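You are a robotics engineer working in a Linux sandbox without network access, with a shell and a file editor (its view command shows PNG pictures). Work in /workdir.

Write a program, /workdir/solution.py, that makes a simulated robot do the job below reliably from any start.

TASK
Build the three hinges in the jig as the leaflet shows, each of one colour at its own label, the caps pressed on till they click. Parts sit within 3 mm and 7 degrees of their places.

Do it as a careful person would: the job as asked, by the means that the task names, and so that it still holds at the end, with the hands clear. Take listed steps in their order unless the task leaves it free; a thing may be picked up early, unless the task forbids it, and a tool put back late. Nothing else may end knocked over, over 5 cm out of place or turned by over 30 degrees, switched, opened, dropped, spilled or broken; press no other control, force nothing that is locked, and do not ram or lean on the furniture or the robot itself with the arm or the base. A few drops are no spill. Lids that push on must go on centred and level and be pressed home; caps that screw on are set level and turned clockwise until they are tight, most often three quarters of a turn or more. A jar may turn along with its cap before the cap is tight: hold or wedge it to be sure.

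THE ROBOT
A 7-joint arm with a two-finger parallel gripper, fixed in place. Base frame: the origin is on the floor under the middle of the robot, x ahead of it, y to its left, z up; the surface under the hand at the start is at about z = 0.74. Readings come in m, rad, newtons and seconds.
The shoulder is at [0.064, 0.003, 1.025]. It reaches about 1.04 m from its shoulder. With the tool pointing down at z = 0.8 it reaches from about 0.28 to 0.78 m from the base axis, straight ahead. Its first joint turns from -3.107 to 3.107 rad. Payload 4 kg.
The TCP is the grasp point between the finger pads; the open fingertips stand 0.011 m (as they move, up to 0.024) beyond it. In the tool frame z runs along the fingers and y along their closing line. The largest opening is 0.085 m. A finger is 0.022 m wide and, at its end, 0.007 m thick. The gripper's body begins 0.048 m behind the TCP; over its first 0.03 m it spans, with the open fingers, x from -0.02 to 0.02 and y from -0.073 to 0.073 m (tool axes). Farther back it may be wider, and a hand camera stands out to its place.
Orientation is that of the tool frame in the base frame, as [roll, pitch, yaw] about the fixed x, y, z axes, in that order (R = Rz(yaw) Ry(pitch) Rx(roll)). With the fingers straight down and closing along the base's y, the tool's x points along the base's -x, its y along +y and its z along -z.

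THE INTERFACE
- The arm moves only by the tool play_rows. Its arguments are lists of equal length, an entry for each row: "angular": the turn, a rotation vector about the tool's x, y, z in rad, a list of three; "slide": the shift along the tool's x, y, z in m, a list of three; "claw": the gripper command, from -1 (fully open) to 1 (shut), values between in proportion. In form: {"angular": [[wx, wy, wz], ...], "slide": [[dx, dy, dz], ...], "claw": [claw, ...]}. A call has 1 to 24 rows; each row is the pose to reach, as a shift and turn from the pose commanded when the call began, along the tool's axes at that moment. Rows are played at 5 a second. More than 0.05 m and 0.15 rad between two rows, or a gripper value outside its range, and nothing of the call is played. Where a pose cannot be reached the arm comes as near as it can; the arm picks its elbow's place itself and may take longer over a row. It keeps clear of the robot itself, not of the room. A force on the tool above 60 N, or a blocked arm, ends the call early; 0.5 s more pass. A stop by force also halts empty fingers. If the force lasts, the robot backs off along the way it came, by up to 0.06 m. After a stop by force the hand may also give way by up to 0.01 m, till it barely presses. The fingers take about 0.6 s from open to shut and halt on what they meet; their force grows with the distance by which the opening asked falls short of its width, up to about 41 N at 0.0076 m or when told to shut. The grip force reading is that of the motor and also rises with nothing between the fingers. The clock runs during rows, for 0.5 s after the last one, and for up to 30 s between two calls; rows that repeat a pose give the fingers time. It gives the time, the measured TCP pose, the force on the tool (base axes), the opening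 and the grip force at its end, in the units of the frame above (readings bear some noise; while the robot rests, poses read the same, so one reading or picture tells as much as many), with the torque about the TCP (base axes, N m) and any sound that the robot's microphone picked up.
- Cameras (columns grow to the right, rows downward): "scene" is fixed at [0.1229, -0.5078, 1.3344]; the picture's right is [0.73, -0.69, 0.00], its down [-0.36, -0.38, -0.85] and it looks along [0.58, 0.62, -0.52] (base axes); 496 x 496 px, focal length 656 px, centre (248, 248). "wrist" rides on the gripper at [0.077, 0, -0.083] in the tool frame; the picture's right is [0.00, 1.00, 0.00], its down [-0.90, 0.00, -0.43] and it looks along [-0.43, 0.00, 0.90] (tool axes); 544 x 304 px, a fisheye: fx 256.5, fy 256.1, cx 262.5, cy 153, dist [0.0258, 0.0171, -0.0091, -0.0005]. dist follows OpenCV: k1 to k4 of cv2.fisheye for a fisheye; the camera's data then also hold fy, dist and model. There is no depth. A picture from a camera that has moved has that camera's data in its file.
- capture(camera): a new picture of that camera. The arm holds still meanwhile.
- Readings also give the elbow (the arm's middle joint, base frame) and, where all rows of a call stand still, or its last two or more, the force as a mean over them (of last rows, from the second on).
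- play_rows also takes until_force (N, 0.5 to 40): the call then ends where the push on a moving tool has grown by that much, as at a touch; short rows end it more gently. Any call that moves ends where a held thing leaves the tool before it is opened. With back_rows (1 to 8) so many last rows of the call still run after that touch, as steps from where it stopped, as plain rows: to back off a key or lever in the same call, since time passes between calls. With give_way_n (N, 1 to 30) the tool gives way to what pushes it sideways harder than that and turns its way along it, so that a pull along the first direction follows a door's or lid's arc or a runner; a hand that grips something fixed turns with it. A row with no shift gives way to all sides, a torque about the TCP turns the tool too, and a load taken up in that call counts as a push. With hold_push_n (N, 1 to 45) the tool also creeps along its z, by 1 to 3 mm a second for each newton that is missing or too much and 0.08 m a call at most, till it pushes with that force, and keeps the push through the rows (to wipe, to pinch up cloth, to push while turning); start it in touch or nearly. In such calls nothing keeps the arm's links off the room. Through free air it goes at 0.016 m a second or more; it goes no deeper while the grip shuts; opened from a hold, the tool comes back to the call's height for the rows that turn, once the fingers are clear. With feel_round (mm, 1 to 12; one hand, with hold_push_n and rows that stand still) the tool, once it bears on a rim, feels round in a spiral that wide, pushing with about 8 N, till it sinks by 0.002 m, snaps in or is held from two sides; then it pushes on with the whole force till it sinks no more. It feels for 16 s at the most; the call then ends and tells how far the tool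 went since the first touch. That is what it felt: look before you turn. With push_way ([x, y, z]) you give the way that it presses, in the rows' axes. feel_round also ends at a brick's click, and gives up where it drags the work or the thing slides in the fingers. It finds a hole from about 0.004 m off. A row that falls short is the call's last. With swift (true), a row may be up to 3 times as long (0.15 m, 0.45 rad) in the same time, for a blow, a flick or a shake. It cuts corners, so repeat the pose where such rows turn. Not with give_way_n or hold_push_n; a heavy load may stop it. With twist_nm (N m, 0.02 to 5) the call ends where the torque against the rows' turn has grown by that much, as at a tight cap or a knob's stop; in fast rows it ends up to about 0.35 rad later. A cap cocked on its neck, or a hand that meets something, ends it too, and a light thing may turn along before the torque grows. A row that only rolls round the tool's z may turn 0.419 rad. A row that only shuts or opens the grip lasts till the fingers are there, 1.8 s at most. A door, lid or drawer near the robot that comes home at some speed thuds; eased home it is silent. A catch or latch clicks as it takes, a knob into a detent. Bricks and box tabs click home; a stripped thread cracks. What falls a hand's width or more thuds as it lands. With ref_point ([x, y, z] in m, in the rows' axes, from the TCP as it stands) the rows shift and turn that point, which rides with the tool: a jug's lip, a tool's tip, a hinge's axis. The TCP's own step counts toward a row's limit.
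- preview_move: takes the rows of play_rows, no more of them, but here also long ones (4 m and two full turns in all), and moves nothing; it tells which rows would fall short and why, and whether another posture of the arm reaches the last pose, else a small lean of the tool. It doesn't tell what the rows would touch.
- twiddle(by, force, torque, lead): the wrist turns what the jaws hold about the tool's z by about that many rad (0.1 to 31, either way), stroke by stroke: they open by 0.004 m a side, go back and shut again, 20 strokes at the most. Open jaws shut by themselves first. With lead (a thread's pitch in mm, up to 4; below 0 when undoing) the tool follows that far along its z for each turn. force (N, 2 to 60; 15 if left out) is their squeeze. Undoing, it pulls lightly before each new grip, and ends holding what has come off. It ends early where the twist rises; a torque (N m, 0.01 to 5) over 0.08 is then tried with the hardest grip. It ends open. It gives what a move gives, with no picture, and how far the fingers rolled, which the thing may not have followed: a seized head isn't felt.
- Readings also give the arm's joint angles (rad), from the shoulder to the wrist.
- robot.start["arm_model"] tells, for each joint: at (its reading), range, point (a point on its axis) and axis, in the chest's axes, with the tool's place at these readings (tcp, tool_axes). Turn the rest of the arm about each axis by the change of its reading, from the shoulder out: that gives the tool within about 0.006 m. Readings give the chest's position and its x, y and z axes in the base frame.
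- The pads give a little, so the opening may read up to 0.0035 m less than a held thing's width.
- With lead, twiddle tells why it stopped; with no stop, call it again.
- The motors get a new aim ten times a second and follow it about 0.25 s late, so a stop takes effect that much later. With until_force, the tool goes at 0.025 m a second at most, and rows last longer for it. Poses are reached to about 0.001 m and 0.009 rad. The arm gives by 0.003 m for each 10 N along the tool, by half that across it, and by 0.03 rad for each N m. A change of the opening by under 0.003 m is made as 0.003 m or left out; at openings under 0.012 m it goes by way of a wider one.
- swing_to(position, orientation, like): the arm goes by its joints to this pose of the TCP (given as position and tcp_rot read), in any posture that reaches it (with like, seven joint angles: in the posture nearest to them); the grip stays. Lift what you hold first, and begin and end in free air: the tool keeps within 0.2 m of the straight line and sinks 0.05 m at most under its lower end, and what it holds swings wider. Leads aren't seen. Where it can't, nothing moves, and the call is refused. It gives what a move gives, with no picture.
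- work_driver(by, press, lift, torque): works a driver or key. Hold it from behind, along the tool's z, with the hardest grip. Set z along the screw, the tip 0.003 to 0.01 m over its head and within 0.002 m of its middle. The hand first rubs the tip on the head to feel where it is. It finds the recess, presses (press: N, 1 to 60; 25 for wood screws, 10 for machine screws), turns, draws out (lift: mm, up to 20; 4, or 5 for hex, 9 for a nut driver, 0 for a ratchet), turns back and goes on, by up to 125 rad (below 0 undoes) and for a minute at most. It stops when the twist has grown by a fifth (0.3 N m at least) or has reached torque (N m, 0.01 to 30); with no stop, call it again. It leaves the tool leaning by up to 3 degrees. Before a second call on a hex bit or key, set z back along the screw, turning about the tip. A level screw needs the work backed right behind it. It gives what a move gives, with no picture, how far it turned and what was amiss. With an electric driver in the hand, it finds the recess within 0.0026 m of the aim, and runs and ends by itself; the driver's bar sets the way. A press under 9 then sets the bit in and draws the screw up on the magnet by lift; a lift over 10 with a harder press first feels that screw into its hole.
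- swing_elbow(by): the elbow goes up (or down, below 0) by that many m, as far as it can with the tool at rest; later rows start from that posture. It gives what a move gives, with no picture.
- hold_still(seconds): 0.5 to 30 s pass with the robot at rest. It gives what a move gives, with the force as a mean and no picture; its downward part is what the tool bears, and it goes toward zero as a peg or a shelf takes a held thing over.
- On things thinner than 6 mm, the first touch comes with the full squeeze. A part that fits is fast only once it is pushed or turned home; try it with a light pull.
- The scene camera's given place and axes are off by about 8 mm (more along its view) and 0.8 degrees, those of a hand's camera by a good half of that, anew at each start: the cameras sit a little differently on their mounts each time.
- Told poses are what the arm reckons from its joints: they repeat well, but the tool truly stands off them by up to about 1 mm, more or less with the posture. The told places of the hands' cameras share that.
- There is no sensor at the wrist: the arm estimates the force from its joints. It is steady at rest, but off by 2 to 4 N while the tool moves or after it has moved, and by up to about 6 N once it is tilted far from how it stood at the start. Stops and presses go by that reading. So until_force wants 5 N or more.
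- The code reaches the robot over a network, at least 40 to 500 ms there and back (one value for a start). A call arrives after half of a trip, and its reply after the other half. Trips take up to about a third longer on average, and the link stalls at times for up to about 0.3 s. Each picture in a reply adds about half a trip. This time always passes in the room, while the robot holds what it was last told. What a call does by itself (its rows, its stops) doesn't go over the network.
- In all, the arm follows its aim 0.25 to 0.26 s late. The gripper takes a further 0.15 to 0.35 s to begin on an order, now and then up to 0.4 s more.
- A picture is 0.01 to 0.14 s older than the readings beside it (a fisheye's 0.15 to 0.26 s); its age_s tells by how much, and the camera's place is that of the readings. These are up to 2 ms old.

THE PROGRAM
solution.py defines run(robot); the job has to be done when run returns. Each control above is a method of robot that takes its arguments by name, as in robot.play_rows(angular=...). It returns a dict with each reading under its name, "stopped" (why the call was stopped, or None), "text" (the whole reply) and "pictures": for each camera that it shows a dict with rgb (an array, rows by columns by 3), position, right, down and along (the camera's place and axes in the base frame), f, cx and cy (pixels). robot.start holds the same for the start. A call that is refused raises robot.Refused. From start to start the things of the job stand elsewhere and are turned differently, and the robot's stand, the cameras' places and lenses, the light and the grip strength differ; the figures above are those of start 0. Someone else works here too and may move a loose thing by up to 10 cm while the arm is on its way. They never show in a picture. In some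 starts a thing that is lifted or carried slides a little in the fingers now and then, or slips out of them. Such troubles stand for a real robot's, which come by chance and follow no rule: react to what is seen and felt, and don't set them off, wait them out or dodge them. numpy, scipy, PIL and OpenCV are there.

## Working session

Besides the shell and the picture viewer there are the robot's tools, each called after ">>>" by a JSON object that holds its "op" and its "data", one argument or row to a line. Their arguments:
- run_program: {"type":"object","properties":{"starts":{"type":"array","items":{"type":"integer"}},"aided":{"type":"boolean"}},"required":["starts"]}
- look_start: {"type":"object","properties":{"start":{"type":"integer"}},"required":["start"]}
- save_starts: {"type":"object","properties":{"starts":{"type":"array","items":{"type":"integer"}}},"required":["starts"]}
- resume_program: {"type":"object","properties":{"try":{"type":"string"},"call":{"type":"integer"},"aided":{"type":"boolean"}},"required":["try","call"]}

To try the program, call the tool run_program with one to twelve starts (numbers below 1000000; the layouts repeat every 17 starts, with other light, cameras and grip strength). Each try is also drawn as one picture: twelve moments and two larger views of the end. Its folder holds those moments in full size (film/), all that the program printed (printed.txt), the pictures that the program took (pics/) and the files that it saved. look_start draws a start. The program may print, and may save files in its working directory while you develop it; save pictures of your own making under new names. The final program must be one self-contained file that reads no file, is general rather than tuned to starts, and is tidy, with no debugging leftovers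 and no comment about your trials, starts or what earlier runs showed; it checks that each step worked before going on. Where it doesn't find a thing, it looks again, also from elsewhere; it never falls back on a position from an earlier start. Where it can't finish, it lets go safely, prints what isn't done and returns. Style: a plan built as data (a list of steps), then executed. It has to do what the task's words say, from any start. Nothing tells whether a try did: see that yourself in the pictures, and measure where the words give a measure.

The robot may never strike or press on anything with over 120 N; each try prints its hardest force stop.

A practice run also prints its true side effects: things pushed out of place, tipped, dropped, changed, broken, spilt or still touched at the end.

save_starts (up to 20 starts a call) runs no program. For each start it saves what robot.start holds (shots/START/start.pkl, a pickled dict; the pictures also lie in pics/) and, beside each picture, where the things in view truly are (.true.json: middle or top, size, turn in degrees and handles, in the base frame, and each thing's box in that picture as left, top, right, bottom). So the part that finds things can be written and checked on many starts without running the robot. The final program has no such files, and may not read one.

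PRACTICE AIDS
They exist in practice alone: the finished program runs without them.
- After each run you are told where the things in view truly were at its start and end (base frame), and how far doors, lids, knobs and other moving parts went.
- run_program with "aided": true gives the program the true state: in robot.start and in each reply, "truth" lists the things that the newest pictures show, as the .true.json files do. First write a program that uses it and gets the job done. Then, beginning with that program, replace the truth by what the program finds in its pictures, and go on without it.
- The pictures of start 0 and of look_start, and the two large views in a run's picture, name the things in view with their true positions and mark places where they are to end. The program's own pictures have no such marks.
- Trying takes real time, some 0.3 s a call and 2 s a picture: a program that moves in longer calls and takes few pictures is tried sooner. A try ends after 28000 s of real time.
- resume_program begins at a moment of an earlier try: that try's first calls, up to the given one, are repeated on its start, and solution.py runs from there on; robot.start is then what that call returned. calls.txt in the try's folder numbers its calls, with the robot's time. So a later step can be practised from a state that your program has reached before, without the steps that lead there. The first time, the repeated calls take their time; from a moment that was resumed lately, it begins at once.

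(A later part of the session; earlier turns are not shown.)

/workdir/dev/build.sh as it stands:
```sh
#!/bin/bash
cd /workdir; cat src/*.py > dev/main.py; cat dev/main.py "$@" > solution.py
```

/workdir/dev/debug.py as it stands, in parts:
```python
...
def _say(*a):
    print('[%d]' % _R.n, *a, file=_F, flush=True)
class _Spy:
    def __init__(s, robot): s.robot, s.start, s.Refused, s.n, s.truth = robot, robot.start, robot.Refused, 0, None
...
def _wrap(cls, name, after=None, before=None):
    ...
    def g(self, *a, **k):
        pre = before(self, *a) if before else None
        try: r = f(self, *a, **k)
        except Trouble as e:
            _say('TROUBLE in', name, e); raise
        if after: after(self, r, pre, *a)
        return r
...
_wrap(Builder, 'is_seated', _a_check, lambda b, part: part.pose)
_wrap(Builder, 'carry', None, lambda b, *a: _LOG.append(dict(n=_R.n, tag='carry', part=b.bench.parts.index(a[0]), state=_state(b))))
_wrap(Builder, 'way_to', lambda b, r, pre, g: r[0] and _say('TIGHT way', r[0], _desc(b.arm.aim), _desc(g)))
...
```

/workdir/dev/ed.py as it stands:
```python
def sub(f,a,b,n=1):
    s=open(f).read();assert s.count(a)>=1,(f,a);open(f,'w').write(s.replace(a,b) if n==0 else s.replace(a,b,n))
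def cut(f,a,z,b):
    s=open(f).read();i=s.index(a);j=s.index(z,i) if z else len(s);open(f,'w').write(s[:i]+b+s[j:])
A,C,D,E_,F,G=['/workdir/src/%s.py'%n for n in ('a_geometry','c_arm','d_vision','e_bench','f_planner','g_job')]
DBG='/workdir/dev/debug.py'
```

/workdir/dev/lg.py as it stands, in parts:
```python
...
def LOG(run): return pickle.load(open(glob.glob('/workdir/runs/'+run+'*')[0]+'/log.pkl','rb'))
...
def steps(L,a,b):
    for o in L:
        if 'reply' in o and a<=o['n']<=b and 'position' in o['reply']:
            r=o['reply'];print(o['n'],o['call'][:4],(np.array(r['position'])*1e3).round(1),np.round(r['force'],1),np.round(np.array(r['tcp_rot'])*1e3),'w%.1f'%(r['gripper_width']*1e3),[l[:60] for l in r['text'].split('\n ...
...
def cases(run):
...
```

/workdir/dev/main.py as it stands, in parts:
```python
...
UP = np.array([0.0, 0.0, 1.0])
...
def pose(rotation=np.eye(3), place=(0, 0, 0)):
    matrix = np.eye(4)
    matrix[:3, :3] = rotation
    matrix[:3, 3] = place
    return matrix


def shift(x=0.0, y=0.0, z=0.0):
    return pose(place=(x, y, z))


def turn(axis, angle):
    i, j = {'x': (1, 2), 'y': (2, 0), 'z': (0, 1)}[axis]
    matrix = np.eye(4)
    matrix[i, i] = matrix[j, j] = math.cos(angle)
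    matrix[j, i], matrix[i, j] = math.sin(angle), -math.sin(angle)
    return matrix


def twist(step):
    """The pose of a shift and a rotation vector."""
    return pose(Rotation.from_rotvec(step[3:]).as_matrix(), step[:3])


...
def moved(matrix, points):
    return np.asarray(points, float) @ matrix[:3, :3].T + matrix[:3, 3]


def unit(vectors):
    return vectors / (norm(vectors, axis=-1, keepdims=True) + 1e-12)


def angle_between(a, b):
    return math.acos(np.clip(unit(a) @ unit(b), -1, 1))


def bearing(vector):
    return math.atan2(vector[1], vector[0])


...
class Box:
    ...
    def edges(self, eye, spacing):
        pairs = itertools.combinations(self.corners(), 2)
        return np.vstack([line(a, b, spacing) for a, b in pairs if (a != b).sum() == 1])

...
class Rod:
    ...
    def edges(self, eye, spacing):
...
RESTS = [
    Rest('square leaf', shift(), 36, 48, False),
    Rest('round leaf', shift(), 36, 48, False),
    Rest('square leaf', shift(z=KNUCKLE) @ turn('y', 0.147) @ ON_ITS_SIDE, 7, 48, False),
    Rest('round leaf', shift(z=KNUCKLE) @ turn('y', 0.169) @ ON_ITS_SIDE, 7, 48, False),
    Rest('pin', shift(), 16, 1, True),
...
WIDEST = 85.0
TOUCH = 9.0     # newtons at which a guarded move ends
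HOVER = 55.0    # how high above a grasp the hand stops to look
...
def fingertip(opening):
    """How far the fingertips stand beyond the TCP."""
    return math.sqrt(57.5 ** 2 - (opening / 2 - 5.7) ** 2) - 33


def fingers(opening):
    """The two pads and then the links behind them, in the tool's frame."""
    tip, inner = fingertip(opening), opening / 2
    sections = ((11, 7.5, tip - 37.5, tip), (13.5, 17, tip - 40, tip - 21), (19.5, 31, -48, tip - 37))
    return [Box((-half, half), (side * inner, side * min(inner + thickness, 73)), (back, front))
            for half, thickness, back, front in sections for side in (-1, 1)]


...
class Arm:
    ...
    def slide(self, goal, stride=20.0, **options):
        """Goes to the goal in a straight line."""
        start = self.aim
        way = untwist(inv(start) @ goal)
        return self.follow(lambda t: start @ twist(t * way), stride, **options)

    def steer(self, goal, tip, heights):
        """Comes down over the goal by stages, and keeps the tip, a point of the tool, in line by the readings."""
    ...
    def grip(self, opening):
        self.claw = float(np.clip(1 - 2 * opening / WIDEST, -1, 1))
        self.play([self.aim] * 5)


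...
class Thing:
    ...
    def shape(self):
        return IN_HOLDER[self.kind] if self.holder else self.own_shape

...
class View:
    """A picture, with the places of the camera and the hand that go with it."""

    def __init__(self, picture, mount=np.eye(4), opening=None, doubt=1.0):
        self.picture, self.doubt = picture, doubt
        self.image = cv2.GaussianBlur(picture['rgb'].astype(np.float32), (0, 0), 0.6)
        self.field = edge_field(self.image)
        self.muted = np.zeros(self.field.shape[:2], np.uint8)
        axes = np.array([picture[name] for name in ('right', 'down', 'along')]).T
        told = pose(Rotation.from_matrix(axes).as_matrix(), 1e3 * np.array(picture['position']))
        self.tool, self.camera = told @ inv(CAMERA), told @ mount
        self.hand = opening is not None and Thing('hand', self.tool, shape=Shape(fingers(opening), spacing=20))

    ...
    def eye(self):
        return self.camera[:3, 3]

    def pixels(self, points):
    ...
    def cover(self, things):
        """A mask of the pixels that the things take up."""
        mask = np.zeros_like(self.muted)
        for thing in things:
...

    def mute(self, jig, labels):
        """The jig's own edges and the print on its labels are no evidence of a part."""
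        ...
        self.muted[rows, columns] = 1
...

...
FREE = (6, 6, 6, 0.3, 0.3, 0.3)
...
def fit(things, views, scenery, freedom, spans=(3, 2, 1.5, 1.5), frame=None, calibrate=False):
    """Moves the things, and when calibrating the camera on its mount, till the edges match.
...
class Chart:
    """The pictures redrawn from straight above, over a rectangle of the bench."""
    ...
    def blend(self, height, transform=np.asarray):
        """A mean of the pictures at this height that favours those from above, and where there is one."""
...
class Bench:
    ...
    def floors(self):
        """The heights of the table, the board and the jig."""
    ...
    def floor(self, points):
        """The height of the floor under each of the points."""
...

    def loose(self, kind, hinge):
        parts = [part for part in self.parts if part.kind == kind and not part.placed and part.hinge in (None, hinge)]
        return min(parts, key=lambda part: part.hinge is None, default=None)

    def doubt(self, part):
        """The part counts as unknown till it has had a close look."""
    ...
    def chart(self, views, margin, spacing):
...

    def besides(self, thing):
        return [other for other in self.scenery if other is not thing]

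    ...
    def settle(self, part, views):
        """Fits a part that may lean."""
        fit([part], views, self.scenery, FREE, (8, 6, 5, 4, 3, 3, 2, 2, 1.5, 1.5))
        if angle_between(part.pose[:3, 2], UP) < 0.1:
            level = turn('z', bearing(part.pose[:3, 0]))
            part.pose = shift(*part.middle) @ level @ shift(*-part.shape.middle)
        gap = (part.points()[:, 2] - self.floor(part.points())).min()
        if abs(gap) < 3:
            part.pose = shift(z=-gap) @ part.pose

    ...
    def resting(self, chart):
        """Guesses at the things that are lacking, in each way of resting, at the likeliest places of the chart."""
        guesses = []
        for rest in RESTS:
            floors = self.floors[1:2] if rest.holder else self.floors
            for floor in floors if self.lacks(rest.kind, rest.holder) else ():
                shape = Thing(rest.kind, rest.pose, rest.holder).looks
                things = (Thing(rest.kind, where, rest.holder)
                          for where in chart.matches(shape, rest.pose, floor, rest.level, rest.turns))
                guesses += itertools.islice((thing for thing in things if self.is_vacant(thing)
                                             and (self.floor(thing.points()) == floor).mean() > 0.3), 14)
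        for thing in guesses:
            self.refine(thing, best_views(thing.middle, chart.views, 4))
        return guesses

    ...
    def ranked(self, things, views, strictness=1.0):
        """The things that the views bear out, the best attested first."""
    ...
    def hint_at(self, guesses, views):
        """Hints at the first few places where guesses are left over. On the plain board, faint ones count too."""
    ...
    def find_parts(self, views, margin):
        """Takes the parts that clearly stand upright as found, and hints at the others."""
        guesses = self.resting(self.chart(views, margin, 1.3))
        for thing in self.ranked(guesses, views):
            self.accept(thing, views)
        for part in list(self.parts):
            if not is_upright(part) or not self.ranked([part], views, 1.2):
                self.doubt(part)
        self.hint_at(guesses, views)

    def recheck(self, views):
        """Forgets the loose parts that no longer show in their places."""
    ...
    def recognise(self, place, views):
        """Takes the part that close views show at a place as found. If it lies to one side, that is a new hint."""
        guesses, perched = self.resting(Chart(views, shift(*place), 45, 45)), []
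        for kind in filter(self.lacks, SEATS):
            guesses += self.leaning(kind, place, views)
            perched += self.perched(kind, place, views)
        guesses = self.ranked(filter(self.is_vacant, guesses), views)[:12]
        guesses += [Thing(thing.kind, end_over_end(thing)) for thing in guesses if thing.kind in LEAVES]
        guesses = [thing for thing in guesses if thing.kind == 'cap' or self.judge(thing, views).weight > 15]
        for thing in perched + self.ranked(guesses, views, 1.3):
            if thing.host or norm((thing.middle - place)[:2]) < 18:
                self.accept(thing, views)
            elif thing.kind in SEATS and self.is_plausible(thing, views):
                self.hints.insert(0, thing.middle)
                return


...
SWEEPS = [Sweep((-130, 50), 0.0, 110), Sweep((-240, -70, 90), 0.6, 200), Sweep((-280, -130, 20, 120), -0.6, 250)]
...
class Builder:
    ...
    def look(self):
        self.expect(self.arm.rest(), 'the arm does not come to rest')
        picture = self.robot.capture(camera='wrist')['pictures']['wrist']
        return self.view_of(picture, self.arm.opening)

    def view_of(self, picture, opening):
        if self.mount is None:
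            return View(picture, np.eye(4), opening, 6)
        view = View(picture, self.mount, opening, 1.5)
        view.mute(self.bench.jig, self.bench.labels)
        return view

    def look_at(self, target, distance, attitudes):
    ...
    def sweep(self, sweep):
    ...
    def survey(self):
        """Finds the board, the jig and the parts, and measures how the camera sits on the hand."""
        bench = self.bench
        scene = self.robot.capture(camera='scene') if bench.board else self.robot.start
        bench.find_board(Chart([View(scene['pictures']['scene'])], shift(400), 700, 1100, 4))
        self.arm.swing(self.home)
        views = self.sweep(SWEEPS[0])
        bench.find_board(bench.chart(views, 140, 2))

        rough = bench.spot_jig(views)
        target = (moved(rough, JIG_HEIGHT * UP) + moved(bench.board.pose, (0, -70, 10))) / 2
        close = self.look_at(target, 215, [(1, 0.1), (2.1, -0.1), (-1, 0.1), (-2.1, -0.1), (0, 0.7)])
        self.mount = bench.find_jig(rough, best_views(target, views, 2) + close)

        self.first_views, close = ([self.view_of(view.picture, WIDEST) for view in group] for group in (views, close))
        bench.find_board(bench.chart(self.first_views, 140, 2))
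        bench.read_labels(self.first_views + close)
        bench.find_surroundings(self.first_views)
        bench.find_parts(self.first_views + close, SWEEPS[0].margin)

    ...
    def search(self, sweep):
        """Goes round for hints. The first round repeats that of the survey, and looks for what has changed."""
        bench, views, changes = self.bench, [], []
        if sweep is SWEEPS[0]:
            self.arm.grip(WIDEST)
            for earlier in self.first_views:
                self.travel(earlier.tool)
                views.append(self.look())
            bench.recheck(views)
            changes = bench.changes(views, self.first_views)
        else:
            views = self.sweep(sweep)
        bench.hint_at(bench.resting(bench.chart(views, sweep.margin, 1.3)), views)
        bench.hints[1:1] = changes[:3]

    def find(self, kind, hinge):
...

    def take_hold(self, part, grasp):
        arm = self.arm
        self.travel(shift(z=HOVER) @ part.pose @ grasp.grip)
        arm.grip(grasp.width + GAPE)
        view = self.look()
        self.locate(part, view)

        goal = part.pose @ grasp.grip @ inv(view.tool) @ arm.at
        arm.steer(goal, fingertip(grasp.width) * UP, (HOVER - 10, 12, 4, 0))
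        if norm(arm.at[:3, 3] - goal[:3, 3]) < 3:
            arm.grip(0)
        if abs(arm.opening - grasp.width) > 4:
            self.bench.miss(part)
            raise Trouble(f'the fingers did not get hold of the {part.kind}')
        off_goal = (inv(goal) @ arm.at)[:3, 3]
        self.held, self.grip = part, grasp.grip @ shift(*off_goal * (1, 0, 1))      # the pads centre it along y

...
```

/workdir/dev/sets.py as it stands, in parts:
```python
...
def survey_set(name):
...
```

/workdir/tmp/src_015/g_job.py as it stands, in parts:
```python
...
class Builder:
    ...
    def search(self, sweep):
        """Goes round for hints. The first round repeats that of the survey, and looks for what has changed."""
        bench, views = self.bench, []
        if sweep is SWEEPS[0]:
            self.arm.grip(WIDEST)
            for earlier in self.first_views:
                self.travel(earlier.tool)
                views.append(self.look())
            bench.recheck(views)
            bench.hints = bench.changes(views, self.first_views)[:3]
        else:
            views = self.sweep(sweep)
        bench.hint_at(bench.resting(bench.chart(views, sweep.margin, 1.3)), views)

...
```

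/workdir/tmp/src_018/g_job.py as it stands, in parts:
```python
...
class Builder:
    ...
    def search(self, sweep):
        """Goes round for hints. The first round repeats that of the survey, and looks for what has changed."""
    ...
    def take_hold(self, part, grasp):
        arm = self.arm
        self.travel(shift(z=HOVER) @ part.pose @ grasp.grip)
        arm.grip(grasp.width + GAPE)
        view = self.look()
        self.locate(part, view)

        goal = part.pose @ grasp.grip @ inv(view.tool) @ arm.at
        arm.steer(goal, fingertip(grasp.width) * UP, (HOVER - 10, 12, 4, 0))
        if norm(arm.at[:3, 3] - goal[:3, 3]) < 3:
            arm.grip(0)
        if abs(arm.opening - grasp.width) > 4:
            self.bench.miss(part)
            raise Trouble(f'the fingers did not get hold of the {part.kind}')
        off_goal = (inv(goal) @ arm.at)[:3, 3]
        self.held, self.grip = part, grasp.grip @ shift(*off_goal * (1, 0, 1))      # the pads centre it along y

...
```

```bash
cd /workdir; dev/py - <<'E' 2>&1 | cut -c1-190
from lg import *
for run,a,b in [('018_start109',1016,1022),('018_start109',1357,1362),('018_start101',450,455),('018_start101',1039,1043),('018_start106',550,554),('018_start106',654,663),('018_start108',77,81),('018_start108',992,999),('018_start108',1131,1133)]:
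    print('---',run); steps(LOG(run),a,b)
E
```

```text
--- 018_start109
1016 play [470.8 128.5 810.9] [-2.9  0.1  0.4] [-3140.   843.  2112.] w21.7 
1017 play [471.2 129.1 777.3] [-1.7  0.9 -1.5] [-3140.   841.  2112.] w21.7 
1018 play [471.  129.  768.8] [-1.4 -0.3 -0.4] [-3140.   843.  2112.] w21.7 
1019 play [470.1 128.  766. ] [-2.1  0.4 -1.5] [-3140.   841.  2112.] w21.7 
1020 play [470.1 128.2 766.1] [-2.4  1.2 -1. ] [-3133.   850.  2117.] w8.1 
1021 play [469.5 128.9 804.6] [-0.8  0.3 -0.6] [-3135.   846.  2117.] w0.0 ['stopped in row 5: the held thing left the tool; the commande']
1022 play [469.5 128.9 804.6] [-0.5  0.3 -0.8] [-3134.   848.  2115.] w0.0 
--- 018_start109
1357 play [495.   88.3 766.2] [-3.   0.8 -0.2] [ 3138.   707. -1033.] w21.1 
1358 play [495.1  88.3 766.4] [-2.8  0.7  0.4] [ 3138.   707. -1033.] w8.1 
1359 play [495.2  89.1 821.1] [-2.7  0.9  0.2] [ 3138.   707. -1033.] w8.1 
1360 play [495.   88.9 851.7] [-2.3 -1.1 -0.7] [ 3138.   707. -1033.] w8.1 
1361 play [480.7  95.2 827.8] [-1.9  0.9  1.1] [ 2773.   489. -1177.] w0.0 ['stopped in row 4: the held thing left the tool; the commande']
1362 play [480.7  95.6 827.6] [-2.   1.   0.8] [ 2775.   490. -1175.] w0.0 
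--- 018_start101
450 play [374.8 450.3 778.3] [1.9 1.  2.9] [ 3136.  -740. -1047.] w21.6 
451 play [374.2 451.6 770.4] [ 2.3 -0.3  2.6] [ 3136.  -740. -1047.] w21.6 
452 play [374.4 451.5 766.5] [2.7 0.4 2.7] [ 3136.  -740. -1047.] w21.6 
453 play [374.4 451.5 766.5] [2.7 0.4 2.6] [ 3136.  -740. -1047.] w8.1 
454 play [374.4 451.4 803.3] [2.  0.5 0. ] [ 3137.  -738. -1047.] w0.0 ['stopped in row 5: the held thing left the tool; the commande']
455 play [374.4 451.3 803.1] [1.9 0.7 0.1] [ 3136.  -740. -1047.] w0.0 
--- 018_start101
1039 play [444.3 301.5 811.9] [2.4 0.7 1.7] [3140.  605.  832.] w21.6 
1040 play [444.4 301.9 779.3] [2.9 0.3 2.7] [3140.  604.  833.] w21.6 
1041 play [444.4 301.2 771.1] [ 3.1 -0.3  1.7] [3140.  606.  832.] w21.6 
1042 play [444.5 301.3 766.8] [ 4.1 -0.1  2. ] [3140.  606.  832.] w21.6 
1043 play [444.5 301.3 766.8] [ 4.1 -0.1  2. ] [3140.  606.  832.] w0.0 
--- 018_start106
550 play [ 221.8 -439.3  810.8] [0.7 0.5 1.3] [ 3136.   708. -2075.] w22.1 
551 play [ 222.3 -439.8  779.3] [-1.   1.9  0.2] [ 3136.   708. -2075.] w22.1 
552 play [ 221.2 -439.8  770.1] [0.5 1.3 0.5] [ 3136.   708. -2075.] w22.1 
553 play [ 222.2 -439.6  766.3] [ 0.2  0.7 -0.2] [ 3136.   708. -2073.] w22.1 
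554 play [ 222.3 -439.5  766.3] [ 0.   0.7 -0.3] [ 3136.   708. -2075.] w0.0 
--- 018_start106
654 play [ 446.2 -404.2  837.8] [-1.2 -0.8 -1.4] [2700.  726. -107.] w7.6 
655 play [ 457.2 -393.5  838.9] [-2.3 -0.8 -1.1] [3135.  857.  520.] w7.6 
656 play [ 457.1 -393.6  839.2] [-2.3 -0.8 -1.2] [3133.  857.  518.] w7.6 
658 play [ 464.  -378.   835.1] [-0.6 -1.7  0.5] [-3101.   853.   571.] w7.6 
659 play [ 463.9 -378.2  830. ] [-1.5 -2.4  0.1] [-3101.   853.   571.] w7.6 
660 play [ 463.4 -378.3  826.9] [-0.8 -1.8  0.7] [-3101.   853.   569.] w7.6 
661 play [ 463.9 -378.4  823. ] [-1.  -1.5  1.1] [-3101.   853.   571.] w7.6 
662 play [ 466.7 -376.1  805.9] [ 1.1  2.2 -1.9] [-3101.   851.   571.] w0.0 ['stopped in row 14: the force on the tool changed by as much ']
663 play [ 466.7 -376.1  805.9] [ 1.  2. -2.] [-3101.   851.   571.] w0.0 
--- 018_start108
77 play [ 777.6 -241.2  811.1] [-0.3 -0.6  0.8] [ 3136.   574. -3100.] w62.5 
78 play [ 777.6 -240.6  778.1] [-0.6 -0.2  1.9] [ 3136.   574. -3100.] w62.2 
79 play [ 777.4 -241.1  769.9] [-0.8 -0.7  1.4] [ 3136.   574. -3100.] w62.5 
80 play [ 777.6 -240.5  766.1] [-1.  -0.6  0.9] [ 3136.   574. -3100.] w62.5 
81 play [ 779.7 -245.4  776.9] [-0.6 -0.8  3. ] [-3138.   578. -3097.] w15.2 ['stopped in row 1: the held thing left the tool; the commande']
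--- 018_start108
992 play [522.  226.4 829.2] [ 3.4  2.5 -1.3] [-3117.  -906. -1599.] w7.8 
994 play [540.9 214.5 826. ] [ 3.2  2.4 -0.6] [-3121.  -913. -1597.] w7.8 
995 play [540.1 213.  819.8] [ 2.4  2.  -1.4] [-3121.  -913. -1595.] w7.8 
996 play [539.7 215.1 816.2] [ 2.3  1.2 -1.1] [-3121.  -913. -1595.] w7.8 
997 play [540.3 213.2 812.9] [ 2.4  1.3 -0.7] [-3121.  -913. -1595.] w7.8 
998 play [540.9 214.  811.8] [ 2.7  1.4 -1.4] [-3121.  -913. -1595.] w0.0 ['stopped in row 6: the force on the tool changed by as much a']
999 play [540.8 213.4 811.9] [ 2.   1.5 -1.1] [-3121.  -913. -1595.] w0.0 
--- 018_start108
1131 play [511.  152.7 822.9] [ 0.4  0.1 -0.1] [3135.  -21.  723.] w21.5 
1132 play [512.2 153.1 790.5] [-0.5  0.6 -0.8] [3135.  -21.  723.] w21.5 
1133 play [512.6 153.3 789.5] [ 0.2 -0.7 -0.7] [3128.  -30.  723.] w21.5 ['stopped in row 4: the force on the tool changed by as much a']
```

```bash
cd /workdir; for f in runs/01[1-8]*/trace.txt; do grep -A2 "plan .* w\(48\|49\|54\)" $f | grep -v "^--" | sed "s/^/$(echo $f | cut -d/ -f2 | sed 's/start//') /" | grep -v "in hand\|TROUBLE in carry" | cut -c1-120 | sed 's/grip change.*//; s/tilt.*//' | paste -sd' ' | sed 's/ 01[0-9]_[0-9]* \[[0-9]*\] \(locate\|picked\|TROUBLE\| \)/ | \1/g; s/ \(01[0-9]_[0-9]* \[[0-9]*\] plan\)/\n\1/g'; done | grep . | cut -c1-210
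```

```text
013_16 [94] plan c8.0 g2.7 w54 r535 p-44 h103 -> r553 p49 h150 None | locate [-0.05 -0.52  0.  ] e0.78 off [ 0.5 -0.  -0. ]  | picked w 54.0 
013_16 [165] plan c8.1 g2.7 w54 r534 p-45 h118 -> r553 p49 h150 None | locate [-0.09 -0.19  0.  ] e0.75 off [-0.  -0.3 -0.1]  | picked w 54.0 
013_16 [430] plan c15.1 g3.2 w48 r758 p0 h-86 -> r560 p-0 h-0 None | locate [ 0.17 -0.3   0.  ] e0.70 off [ 0.5 -0.4  0. ]  | picked w 48.4 
013_16 [466] plan c8.2 g3.2 w48 r559 p-41 h0 -> r548 p49 h-50 None | locate [ 0.19 -0.16  0.  ] e0.71 off [-0.2  0.5  0.3]  | picked w 48.8 
013_4 [100] plan c2.5 g1.4 w54 r738 p16 h-137 -> r785 p16 h-30 jig | locate [ 0.25 -0.07  0.  ] e0.64 off [-0.3 -0.   0.4]  | picked w 54.0 
013_5 [89] plan c9.2 g3.2 w54 r539 p-32 h-152 -> r534 p57 h-22 None | locate [-0.48  0.09 -0.  ] e0.81 off [-0.6  0.3  1.7]  | picked w 53.6 
014_38 [111] plan c13.0 g3.2 w48 r901 p51 h-39 -> r527 p49 h0 None | locate [-1.51  0.53  0.  ] e0.76 off [-2.3  3.   3.5]  | TROUBLE in pick the fingers did not get hold of the round leaf
014_39 [70] plan c5.7 g3.2 w54 r538 p-32 h-152 -> r545 p57 h-22 None | locate [ 0.02 -0.   -0.  ] e0.85 off [-0.2 -0.4  0.8]  | picked w 53.6 
014_40 [64] plan c12.4 g3.2 w48 r818 p25 h4 -> r505 p25 h120 None | locate [ 0.13  0.07 -0.  ] e0.67 off [-0.2  0.2  0.6]  | picked w 48.8 
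014_40 [101] plan c4.8 g3.2 w48 r507 p-41 h120 -> r532 p49 h-50 None | locate [-0.04 -0.53  0.  ] e0.79 off [-0.2 -0.4  0.3]  | picked w 48.4 
014_41 [62] plan c6.0 g3.2 w54 r550 p-32 h180 -> r546 p57 h-82 None | locate [0.09 0.18 0.  ] e0.86 off [-0.7 -0.9  0.9]  | picked w 53.7 
014_50 [361] plan c4.1 g2.2 w54 r535 p-43 h99 -> r593 p49 h150 None | locate [-0.43  0.98  0.  ] e0.85 off [-0.7  0.4  0.8]  | picked w 54.1 
015_53 [307] plan c4.0 g2.2 w54 r564 p-49 h111 -> r604 p41 h-90 None | locate [-0.38 -0.66 -0.  ] e0.78 off [ 0.  -1.1 -0.6]  | picked w 54.0 
015_53 [570] plan c4.6 g3.2 w54 r621 p49 h-60 -> r514 p-41 h82 None | locate [-0.23 -0.3   0.  ] e0.57 off [ 0.1 -1.  -0.7]  | picked w 53.6 
015_55 [82] plan c13.1 g3.2 w48 r903 p50 h-39 -> r530 p49 h0 None | locate [-0.98 -0.13 -0.  ] e0.82 off [1.  1.3 1.2]  | picked w 48.5 
015_55 [156] plan c4.6 g3.2 w48 r534 p48 h179 -> r498 p-41 h-130 None | locate [ 0.92 -1.25 -0.  ] e0.79 off [ 2.5 -0.6  1.2]  | picked w 48.5 
015_55 [280] plan c5.1 g3.2 w54 r659 p-32 h-113 -> r551 p57 h22 None | locate [-0.72 -0.7   0.  ] e0.71 off [ 0.8 -0.1  1.2]  | picked w 53.6 
015_55 [354] plan c2.5 g1.4 w54 r738 p16 h-136 -> r786 p16 h-30 jig | locate [ 0.43 -0.96  0.  ] e0.66 off [1.4 0.8 0.8]  | picked w 54.0 
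015_67 [84] plan c4.6 g2.7 w54 r535 p-43 h102 -> r542 p49 h150 None | locate [-0.61 -0.11  0.  ] e0.76 off [-0.7  1.   0.7]  | picked w 54.0 
015_67 [293] plan c4.6 g3.2 w54 r601 p49 h150 -> r543 p-41 h8 None | locate [ 0.28  0.36 -0.  ] e0.68 off [-0.   0.9  1.1]  | picked w 53.6 
017_25 [638] plan c4.6 g3.2 w48 r521 p-41 h90 -> r593 p49 h-50 None | locate [ 0.18 -0.52  0.  ] e0.79 off [-0.3 -0.4  0.4]  | picked w 48.4 
017_32 [118] plan c4.6 g3.2 w54 r598 p41 h-60 -> r528 p-49 h112 None | locate [-0.01 -0.02  0.  ] e0.72 off [-0.1  0.1  0.5]  | picked w 53.6 
018_100 [66] plan c10.4 g2.7 w54 r519 p0 h-1 -> r542 p0 h-60 None | locate [-0.07  0.03 -0.  ] e0.68 off [ 1.1 -0.2  0.7]  |     ['stopped in row 7: the held thing left the tool; the commanded pose is now the m
018_100 [120] plan c10.4 g2.7 w54 r521 p0 h-2 -> r542 p0 h-60 None | locate [ 0.1  -0.02 -0.  ] e0.67 off [0.5 0.  0.8]  | picked w 53.1 
018_100 [153] plan c5.0 g3.2 w54 r525 p-41 h152 -> r546 p49 h142 None | locate [-0.88  0.21 -0.  ] e0.69 off [ 0.6 -0.1  1. ]  | picked w 53.6 
018_101 [118] plan c4.6 g2.7 w54 r535 p-44 h102 -> r542 p49 h150 None | locate [ 0.3   0.02 -0.  ] e0.81 off [1.  0.1 0.5]  | picked w 54.0 
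018_106 [101] plan c13.1 g3.2 w48 r902 p49 h-38 -> r528 p49 h0 None | locate [-0.5   0.01  0.  ] e0.86 off [-1.1  1.6  0.9]  | picked w 48.3 
018_106 [165] plan c4.6 g3.2 w48 r532 p49 h-180 -> r521 p-41 h20 None | locate [ 0.89 -0.58  0.  ] e0.81 off [0.8 0.7 0.9]  | picked w 48.3 
018_106 [307] plan c2.5 g1.4 w54 r737 p16 h-137 -> r784 p16 h-30 jig | locate [ 0.72 -0.2   0.  ] e0.61 off [-0.2  0.7  0.7]  | picked w 54.1 
018_107 [86] plan c10.4 g2.7 w54 r541 p-0 h27 -> r540 p0 h150 None | locate [-0.02  0.03  0.  ] e0.68 off [ 0.1 -0.   0.4]  | picked w 53.2 
018_107 [160] plan c5.1 g3.2 w54 r540 p-32 h-30 -> r569 p57 h-22 None | locate [-0.03 -0.37  0.  ] e0.84 off [ 0.3 -0.6  0.6]  | picked w 53.6 
018_108 [70] plan c13.1 g3.2 w48 r814 p-33 h-178 -> r499 p-33 h-30 None | locate [-0.49  0.08 -0.  ] e0.74 off [-2.1  0.9  2.1]  |     ['stopped in row 1: the held thing left the tool; the commanded pose is now
018_109 [83] plan c10.5 g2.7 w54 r553 p-0 h-0 -> r524 p0 h-90 None | locate [0.52 0.16 0.  ] e0.72 off [-0.3 -0.   0.7]  | picked w 53.6 
018_109 [151] plan c4.9 g3.2 w54 r528 p-41 h90 -> r532 p49 h-112 None | locate [-0.08 -0.16  0.  ] e0.86 off [-0.6  0.   0.6]  | picked w 53.6 
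```

```bash
cd /workdir; dev/py - <<'E'
from ed import *
# muting only where parts are searched for
sub(G,'''        picture = self.robot.capture(camera='wrist')['pictures']['wrist']
        return self.view_of(picture, self.arm.opening)

    def view_of(self, picture, opening):
        if self.mount is None:
            return View(picture, np.eye(4), opening, 6)
        view = View(picture, self.mount, opening, 1.5)
        view.mute(self.bench.jig, self.bench.labels)
        return view
''','''        picture = self.robot.capture(camera='wrist')['pictures']['wrist']
        if self.mount is None:
            return View(picture, np.eye(4), self.arm.opening, 6)
        return View(picture, self.mount, self.arm.opening)
''')
sub(D,"def __init__(self, picture, mount=np.eye(4), opening=None, doubt=1.0):","def __init__(self, picture, mount=np.eye(4), opening=None, doubt=1.5):")
sub(G,"([self.view_of(view.picture, WIDEST) for view in group] for group in (views, close))","([View(view.picture, self.mount, WIDEST) for view in group] for group in (views, close))")
sub(E_,'''        guesses = []
        for rest in RESTS:
''','''        guesses = []
        for view in chart.views:
            view.mute(self.jig, self.labels)
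        for rest in RESTS:
''')
sub(G,'''            bench.recheck(views)
            changes = bench.changes(views, self.first_views)
        else:
            views = self.sweep(sweep)
        bench.hint_at(bench.resting(bench.chart(views, sweep.margin, 1.3)), views)
        bench.hints[1:1] = changes[:3]
''','''            bench.recheck(views)
        else:
            views = self.sweep(sweep)
        bench.hint_at(bench.resting(bench.chart(views, sweep.margin, 1.3)), views)
        if sweep is SWEEPS[0]:
            bench.hints[1:1] = bench.changes(views, self.first_views)[:3]
''')
sub(G,"bench, views, changes = self.bench, [], []","bench, views = self.bench, []")
# dropped parts first
sub(E_,'''    def loose(self, kind, hinge):
        parts = [part for part in self.parts if part.kind == kind and not part.placed and part.hinge in (None, hinge)]
        return min(parts, key=lambda part: part.hinge is None, default=None)
''','''    def loose(self, kind, hinge):
        """The next part for a hinge. One that has left its holder goes first, as it may be in the way."""
        parts = [part for part in self.parts if part.kind == kind and not part.placed and part.hinge in (None, hinge)]
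        return min(parts, key=lambda part: (part.hinge is None, part.holder), default=None)
''')
# snap
sub(E_,'''        """Fits a part that may lean."""
        fit([part], views, self.scenery, FREE, (8, 6, 5, 4, 3, 3, 2, 2, 1.5, 1.5))
        if angle_between(part.pose[:3, 2], UP) < 0.1:
            level = turn('z', bearing(part.pose[:3, 0]))
            part.pose = shift(*part.middle) @ level @ shift(*-part.shape.middle)
''','''        """Fits a part that may lean. If it all but stands, or lies level, or touches the floor, it does so."""
        fit([part], views, self.scenery, FREE, (8, 6, 5, 4, 3, 3, 2, 2, 1.5, 1.5))
        axis, middle = part.pose[:3, 2], shift(*part.middle)
        for way in [UP] + [unit(axis * (1, 1, 0))] * (part.kind == 'pin'):
            if angle_between(axis, way) < 0.1:
                part.pose = middle @ twist(np.r_[0, 0, 0, np.cross(axis, way)]) @ inv(middle) @ part.pose
''')
# floor touch
sub(G,'''    def take_hold(self, part, grasp):
''','''    def tip_height(self, tool, opening):
        corners = moved(tool, np.vstack([pad.corners() for pad in fingers(opening)[:2]]))
        return (corners[:, 2] - self.bench.floor(corners)).min()

    def feel_floor(self, goal):
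        """Touches the floor with the fingertips, and returns to the goal, whose height is set true by that."""
        arm = self.arm
        arm.slide(shift(z=-self.tip_height(arm.at, arm.opening) - 7) @ arm.aim, 1.2, until_force=TOUCH)
        goal = shift(z=np.clip(self.tip_height(arm.at, arm.opening), -4, 3)) @ goal
        arm.slide(shift(z=1.5) @ goal @ inv(arm.at) @ arm.aim)
        arm.slide(goal @ inv(arm.at) @ arm.aim)
        return goal

    def take_hold(self, part, grasp):
''')
sub(G,'''        arm.steer(goal, fingertip(grasp.width) * UP, (HOVER - 10, 12, 4, 0))
''','''        arrived = arm.steer(goal, fingertip(grasp.width) * UP, (HOVER - 10, 12, 4, 0))
        if arrived and self.tip_height(goal, grasp.width) < 2:
            goal = self.feel_floor(goal)
''')
E
grep -n "view_of\|mute" src/*.py dev/debug.py
cat >> dev/debug.py <<'E'
E
dev/py - <<'E'
s=open('/workdir/dev/debug.py').read()
s=s.replace("_wrap(Builder, 'carry', None,","_wrap(Builder, 'feel_floor', lambda b, r, pre, g: _say('floor felt %.1f' % (r[2, 3] - g[2, 3]), 'at off', (b.arm.at - r)[:3, 3]))\n_wrap(Builder, 'carry', None,")
open('/workdir/dev/debug.py','w').write(s)
E
bash dev/build.sh dev/debug.py; python -c "import solution"
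```

```text
src/d_vision.py:68:        self.muted = np.zeros(self.field.shape[:2], np.uint8)
src/d_vision.py:132:        mask = np.zeros_like(self.muted)
src/d_vision.py:137:    def mute(self, jig, labels):
src/d_vision.py:140:        self.muted[rows, columns] = 1
src/d_vision.py:141:        self.muted = cv2.dilate(self.muted, np.ones((5, 5))) | self.cover(labels)
src/d_vision.py:145:        return self.field * (self.cover(things) | self.muted == 0)[..., None]
src/d_vision.py:222:        counted = view.muted[tuple(pixels.round().astype(int).T[::-1])] == 0
src/e_bench.py:278:            view.mute(self.jig, self.labels)
```

```bash
cd /workdir; dev/py - <<'E'
from ed import *
sub(E_,'''        for view in chart.views:
            view.mute(self.jig, self.labels)
''','')
sub(D,'''        self.muted[rows, columns] = 1
        self.muted = cv2.dilate(self.muted, np.ones((5, 5))) | self.cover(labels)
''','''        edges = np.zeros_like(self.muted)
        edges[rows, columns] = 1
        self.muted = cv2.dilate(edges, np.ones((5, 5))) | self.cover(labels)
''')
sub(E_,'''    def besides(self, thing):
''','''    def mute(self, views):
        """Readies views for a search."""
        for view in views:
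            view.mute(self.jig, self.labels)

    def besides(self, thing):
''')
sub(E_,'''        guesses = self.resting(self.chart(views, margin, 1.3))
        for thing in self.ranked(guesses, views):
''','''        self.mute(views)
        guesses = self.resting(self.chart(views, margin, 1.3))
        for thing in self.ranked(guesses, views):
''')
sub(E_,'''        guesses, perched = self.resting(Chart(''','''        self.mute(views)
        guesses, perched = self.resting(Chart(''')
sub(G,'''        bench.hint_at(bench.resting(''','''        bench.mute(views)
        bench.hint_at(bench.resting(''')
cut(G,"    def feel_floor(self, goal):","    def take_hold(",'''    def feel_floor(self, goal, tip):
        """Touches the floor with the fingertips, and returns to the goal, whose height is set true by that."""
        arm = self.arm
        arm.slide(shift(z=-self.tip_height(arm.at, arm.opening) - 7) @ arm.aim, 1.2, until_force=TOUCH)
        goal = shift(z=np.clip(self.tip_height(arm.at, arm.opening), -4, 3)) @ goal
        arm.steer(goal, tip, (2, 0))
        return goal

''')
cut(G,"        goal = part.pose @ grasp.grip @ inv(view.tool) @ arm.at","        if abs(arm.opening - grasp.width) > 4:",'''        goal, tip = part.pose @ grasp.grip @ inv(view.tool) @ arm.at, fingertip(grasp.width) * UP
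        arm.steer(goal, tip, (HOVER - 10, 12, 4, 0))
        if norm(arm.at[:3, 3] - goal[:3, 3]) < 3:
            if self.tip_height(goal, grasp.width) < 2:
                goal = self.feel_floor(goal, tip)
            arm.grip(0)
''')
s=open('/workdir/dev/debug.py').read()
s=s.replace("lambda b, r, pre, g: _say('floor felt","lambda b, r, pre, g, tip: _say('floor felt")
open('/workdir/dev/debug.py','w').write(s)
E
bash dev/build.sh dev/debug.py; python -c "import solution"; sed -n '/def tip_height/,/def pick/p' src/g_job.py
grep -h "===== \|plan" runs/018_start106/trace.txt | head -12; grep -B3 -A3 "no way" runs/018_start106/trace.txt | head -20 | cut -c1-170
```

```text
    def tip_height(self, tool, opening):
        corners = moved(tool, np.vstack([pad.corners() for pad in fingers(opening)[:2]]))
        return (corners[:, 2] - self.bench.floor(corners)).min()

    def feel_floor(self, goal, tip):
        """Touches the floor with the fingertips, and returns to the goal, whose height is set true by that."""
        arm = self.arm
        arm.slide(shift(z=-self.tip_height(arm.at, arm.opening) - 7) @ arm.aim, 1.2, until_force=TOUCH)
        goal = shift(z=np.clip(self.tip_height(arm.at, arm.opening), -4, 3)) @ goal
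        arm.steer(goal, tip, (2, 0))
        return goal

    def take_hold(self, part, grasp):
        arm = self.arm
        self.travel(shift(z=HOVER) @ part.pose @ grasp.grip)
        arm.grip(grasp.width + GAPE)
        view = self.look()
        self.locate(part, view)

        goal, tip = part.pose @ grasp.grip @ inv(view.tool) @ arm.at, fingertip(grasp.width) * UP
        arm.steer(goal, tip, (HOVER - 10, 12, 4, 0))
        if norm(arm.at[:3, 3] - goal[:3, 3]) < 3:
            if self.tip_height(goal, grasp.width) < 2:
                goal = self.feel_floor(goal, tip)
            arm.grip(0)
        if abs(arm.opening - grasp.width) > 4:
            self.bench.miss(part)
            raise Trouble(f'the fingers did not get hold of the {part.kind}')
        off_goal = (inv(goal) @ arm.at)[:3, 3]
        self.held, self.grip = part, grasp.grip @ shift(*off_goal * (1, 0, 1))      # the pads centre it along y

    def pick(self, part, move):
[53] ===== fallen -1
[101] plan c13.1 g3.2 w48 r902 p49 h-38 -> r528 p49 h0 None
[165] plan c4.6 g3.2 w48 r532 p49 h-180 -> r521 p-41 h20 None
[191] ===== square leaf 0
[191] plan c0.5 g0.4 w18 r663 p0 h-16 -> r682 p0 h60 jig
[243] ===== square leaf 1
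[243] plan c0.5 g0.4 w18 r551 p0 h-3 -> r724 p-0 h-120 jig
[307] ===== square leaf 2
[307] plan c2.5 g1.4 w54 r737 p16 h-137 -> r784 p16 h-30 jig
[330] ===== pin 0
[330] plan c0.5 g0.4 w8 r589 p-0 h-105 -> r682 p-0 h-60 square leaf
[364] ===== pin 0
[119] host shift [0. 0. 0.] goal [ 106.81 -517.58  764.19]
[124] lowered: foot off [-0.01  0.34  0.67] force [ 1.  -0.7  3.8] w 48.3
[146] recognise [ 115. -517.  753.] 59s ['round leaf e0.63 off [0.1 1.4 0.9] tilt 90/90']
[146] TROUBLE in carry the hand finds no way to take the cap
[165] recognise [ 179. -696.  763.] 4s ['cap e0.64 off [-0.3  1.2  0.7] tilt 94/94']
[165] plan c4.6 g3.2 w48 r532 p49 h-180 -> r521 p-41 h20 None
[171] locate [ 0.89 -0.58  0.  ] e0.81 off [0.8 0.7 0.9] tilt 90/90
--
[722] in hand foot [-0.85 -0.02 -0.68] turn [  1.82 -33.68   7.86] e0.22 off [-1.7 -2.8 -0.3] tilt 8/2
[722] host shift [-0.18 -0.86  0.  ] goal [ 406.72 -433.67  800.45]
[727] lowered: foot off [-0.55 -0.45  2.18] force [-0.6  3.5  6.1] w 8.0
[729] TROUBLE in carry the hand finds no way to take the pin
[729] TROUBLE in mount_part the hand finds no way to take the pin
[731] ===== pin 0
[748] recognise [ 415. -418.  763.] 10s ['pin+h e0.58 off [-0.5  1.1  1.2] tilt 0/0']
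[748] TROUBLE in carry the hand finds no way to take the pin
[748] TROUBLE in mount_part the hand finds no way to take the pin
[750] ===== pin 0
[765] recognise [ 445. -388.  763.] 7s ['pin+h e0.60 off [-0.6  1.   1.2] tilt 0/0']
[765] plan c0.4 g0.4 w8 r682 p-0 h-60 -> r682 p-0 h-60 square leaf
```

```bash
cd /workdir; cat dev/p4.py; grep -h -B1 -A3 "tilt 9[0-9]/" runs/015_start55/trace.txt runs/014_start38/trace.txt | grep -A3 "cap" | cut -c1-150 | head -20; timeout 500 dev/py dev/p4.py 018_start106 | cut -c1-200 | head
```

```text
from p1 import *
def benches(pats):
    for pat in pats:
      for run in sorted(glob.glob('/workdir/runs/'+pat+'*')):
        name=run.split('/')[-1];S=[o for o in LOG(name) if o.get('tag')=='state' and len(o['state']['parts'])==15 and not any(p['placed'] for p in o['state']['parts'])]
        if S: yield name,restore(S[0]['state'])
if __name__=='__main__':
  for name,b in benches(sys.argv[1:]):
    B=Builder(R(int(name[9:])));B.bench=b;print('==',name,int(name[9:])%17)
    for p in [p for p in b.parts if not is_upright(p)]:
        for _ in range(2):
            if not is_upright(p) and step(B,p,None) is None: break
    for kind in SEATS:
        for h in HINGES:
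            p=min([p for p in b.parts if p.kind==kind and not p.placed and p.hinge in (h,None)],key=lambda p:p.hinge is None);p.hinge=h;seat=B.bench.seat(kind,h)
            for n in range(4):
                r=step(B,p,seat)
                if r is None: p.pose=seat.pose;p.holder=False
                if r is not False: p.placed=True;break
[82] recognise [ 181. -696.  763.] 3s ['cap e0.65 off [1.9 0.8 0.8] tilt 94/94']
[82] plan c13.1 g3.2 w48 r903 p50 h-39 -> r530 p49 h0 None
[86] locate [-0.98 -0.13 -0.  ] e0.82 off [1.  1.3 1.2] tilt 90/89
[92] picked w 48.5 grip change [ 0.72 -0.   -0.15  0.   -0.    0.  ]
--
[156] recognise [ 495. -143.  753.] 3s ['cap e0.72 off [1.1 1.1 0.8] tilt 94/94']
[156] plan c4.6 g3.2 w48 r534 p48 h179 -> r498 p-41 h-130 None
[163] locate [ 0.92 -1.25 -0.  ] e0.79 off [ 2.5 -0.6  1.2] tilt 90/89
[169] picked w 48.5 grip change [ 0.08  0.   -0.68  0.    0.   -0.  ]
--
[181] plan c2.9 g0.8 w18 r522 p61 h-121 -> r668 p-33 h-180 cap holder
[187] locate [0. 0. 0.] e0.51 off [1.2 1.  0.7] tilt 94/94
[193] picked w 17.8 grip change [-0.4   0.   -0.09  0.   -0.    0.  ]
[196] FORCED DROP cap [ 506. -126.  824.]
[196] TROUBLE in lower_into the cap slipped out of the hand
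--
[246] search 0 known 13 hints [[515, -432, 0], [417, -164, 0], [240, -431, 0], [47, -689, 769], [495, -412, 757], [373, -679, 791], [414, -609, 791]]
[264] recognise [ 515. -432.  763.] 17s ['square leaf e0.58 off [1.5 0.7 1.2] tilt 90/90']
[280] recognise [ 417. -164.  753.] 1s ['cap e0.68 off [1.  0.9 0.8] tilt 94/94']
[280] plan c5.1 g3.2 w54 r659 p-32 h-113 -> r551 p57 h22 None
== 018_start106 4
  FAIL cap [ 191.   -643.97  759.68]
  FAIL cap [ 178.69 -695.84  759.68]
   round leaf m4 c4.6 g0.4 w18 r783 p-25 h45 -> r525 p-25 h-60 stand 3.2s
  FAIL cap [ 191.   -643.97  759.68]
   cap m4 c5.9 g0.5 w18 r719 p4 h-48 -> r516 p12 h-150 bed 4.0s
   cap m4 c2.2 g0.8 w18 r520 p-45 h-150 -> r667 p41 h-150 stand 0.2s
```

```bash
cd /workdir; head -22 runs/018_start106/trace.txt | cut -c1-200; dev/py - <<'E'
from lg import *
L=LOG('018_start106')
for o in L:
    if o.get('tag') in ('state','carry') and o['n']<200:
        print(o['n'],o['tag'],[(p['kind'][:3],p['holder'],p['pose'][:3,3].round().tolist(),round(p['pose'][2,2],2),p['hinge']) for p in o['state']['parts']+o['state']['holders'] if 'cap' in p['kind']])
E
```

```text
[53] found 12 hints [[304.0, -858.0, 747.0], [179.0, -696.0, 760.0], [191.0, -644.0, 760.0], [219.0, -613.0, 763.0], [323.0, -833.0, 747.0]]
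[53] mount [-2.51 -1.74 -0.5   1.72  3.75 -2.16] parts 12 holders 1
[53] ===== fallen -1
[74] recognise [ 304. -858.  753.] 91s ['round leaf e0.66 off [-0.7  1.5  0.9] tilt 90/90']
[88] recognise [ 179. -696.  763.] 2s ['cap e0.62 off [-0.1  1.2  0.7] tilt 94/94']
[101] recognise [ 191. -644.  763.] 4s ['cap e0.27 off [-29.  -30.   -2.3] tilt 0/94']
[101] plan c13.1 g3.2 w48 r902 p49 h-38 -> r528 p49 h0 None
[107] locate [-0.5   0.01  0.  ] e0.86 off [-1.1  1.6  0.9] tilt 90/90
[113] picked w 48.3 grip change [ 0.3  -0.   -0.27  0.   -0.    0.  ]
[119] in hand foot [-0.45 -0.12  0.34] turn [-5.33 14.18 10.68] e0.75 off [-1.   1.3  0.2] tilt 90/89
[119] host shift [0. 0. 0.] goal [ 106.81 -517.58  764.19]
[124] lowered: foot off [-0.01  0.34  0.67] force [ 1.  -0.7  3.8] w 48.3
[146] recognise [ 115. -517.  753.] 59s ['round leaf e0.63 off [0.1 1.4 0.9] tilt 90/90']
[146] TROUBLE in carry the hand finds no way to take the cap
[165] recognise [ 179. -696.  763.] 4s ['cap e0.64 off [-0.3  1.2  0.7] tilt 94/94']
[165] plan c4.6 g3.2 w48 r532 p49 h-180 -> r521 p-41 h20 None
[171] locate [ 0.89 -0.58  0.  ] e0.81 off [0.8 0.7 0.9] tilt 90/90
[177] picked w 48.3 grip change [ 0.55  0.   -0.4   0.    0.   -0.  ]
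[184] in hand foot [ 0.51 -0.9   0.21] turn [  2.99  16.11 -29.37] e0.57 off [-1.1  0.3  0.6] tilt 1/2
[184] host shift [0. 0. 0.] goal [ 510.09 -115.19  767.51]
[189] lowered: foot off [0.03 0.01 0.34] force [0.2 0.5 2. ] w 48.3
[191] ===== square leaf 0
53 state [('cap', True, [250.0, -583.0, 752.0], np.float64(1.0), 2), ('cap', False, [189.0, -644.0, 752.0], np.float64(1.0), None)]
101 carry [('cap', True, [250.0, -583.0, 752.0], np.float64(1.0), 2), ('cap', False, [171.0, -687.0, 760.0], np.float64(-0.07), 1), ('cap', False, [202.0, -643.0, 760.0], np.float64(-0.07), 0), ('cap', False, [189.0, -644.0, 752.0], np.float64(1.0), None)]
146 carry [('cap', True, [250.0, -583.0, 752.0], np.float64(1.0), 2), ('cap', False, [171.0, -687.0, 760.0], np.float64(-0.07), 1), ('cap', False, [202.0, -643.0, 760.0], np.float64(-0.07), 0), ('cap', False, [189.0, -644.0, 752.0], np.float64(1.0), None)]
165 carry [('cap', True, [250.0, -583.0, 752.0], np.float64(1.0), 2), ('cap', False, [202.0, -643.0, 760.0], np.float64(-0.07), 0), ('cap', False, [171.0, -687.0, 760.0], np.float64(-0.07), 1), ('cap', False, [189.0, -644.0, 752.0], np.float64(1.0), None)]
191 state [('cap', True, [250.0, -583.0, 752.0], np.float64(1.0), 2), ('cap', False, [202.0, -643.0, 760.0], np.float64(-0.07), 0), ('cap', False, [171.0, -687.0, 760.0], np.float64(-0.07), 1), ('cap', False, [189.0, -644.0, 752.0], np.float64(1.0), None)]
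191 carry [('cap', True, [250.0, -583.0, 752.0], np.float64(1.0), 2), ('cap', False, [202.0, -643.0, 760.0], np.float64(-0.07), 0), ('cap', False, [171.0, -687.0, 760.0], np.float64(-0.07), 1), ('cap', False, [189.0, -644.0, 752.0], np.float64(1.0), None)]
```

```bash
cd /workdir; dev/py - <<'E'
from sets import *
ims=[]
for name in ['010_start25','010_start17','010_start21']:
    b,V=survey_set(name)
    c=Chart(V,b.jig.pose,150,32,0.4);im=c.blend(b.floors[2])[0];ims.append(im[::-1])
for n,b,p,vs,T in cases('017_start25'):
    if n==724:
        row=[]
        for v in vs:
            x,y=v.pixels(p[None])[0].astype(int);im=cv2.copyMakeBorder(v.picture['rgb'],60,60,60,60,0)[y:y+120,x:x+120];row.append(cv2.resize(im,(187,187),interpolation=cv2.INTER_CUBIC))
        ims.append(cv2.copyMakeBorder(np.hstack(row),0,0,0,2,0))
cv2.imwrite('/workdir/tmp/a.png',cv2.resize(np.vstack(ims).clip(0,255).astype(np.uint8)[...,::-1],None,fx=1.3,fy=1.3))
E
```

```text
(no output)
```

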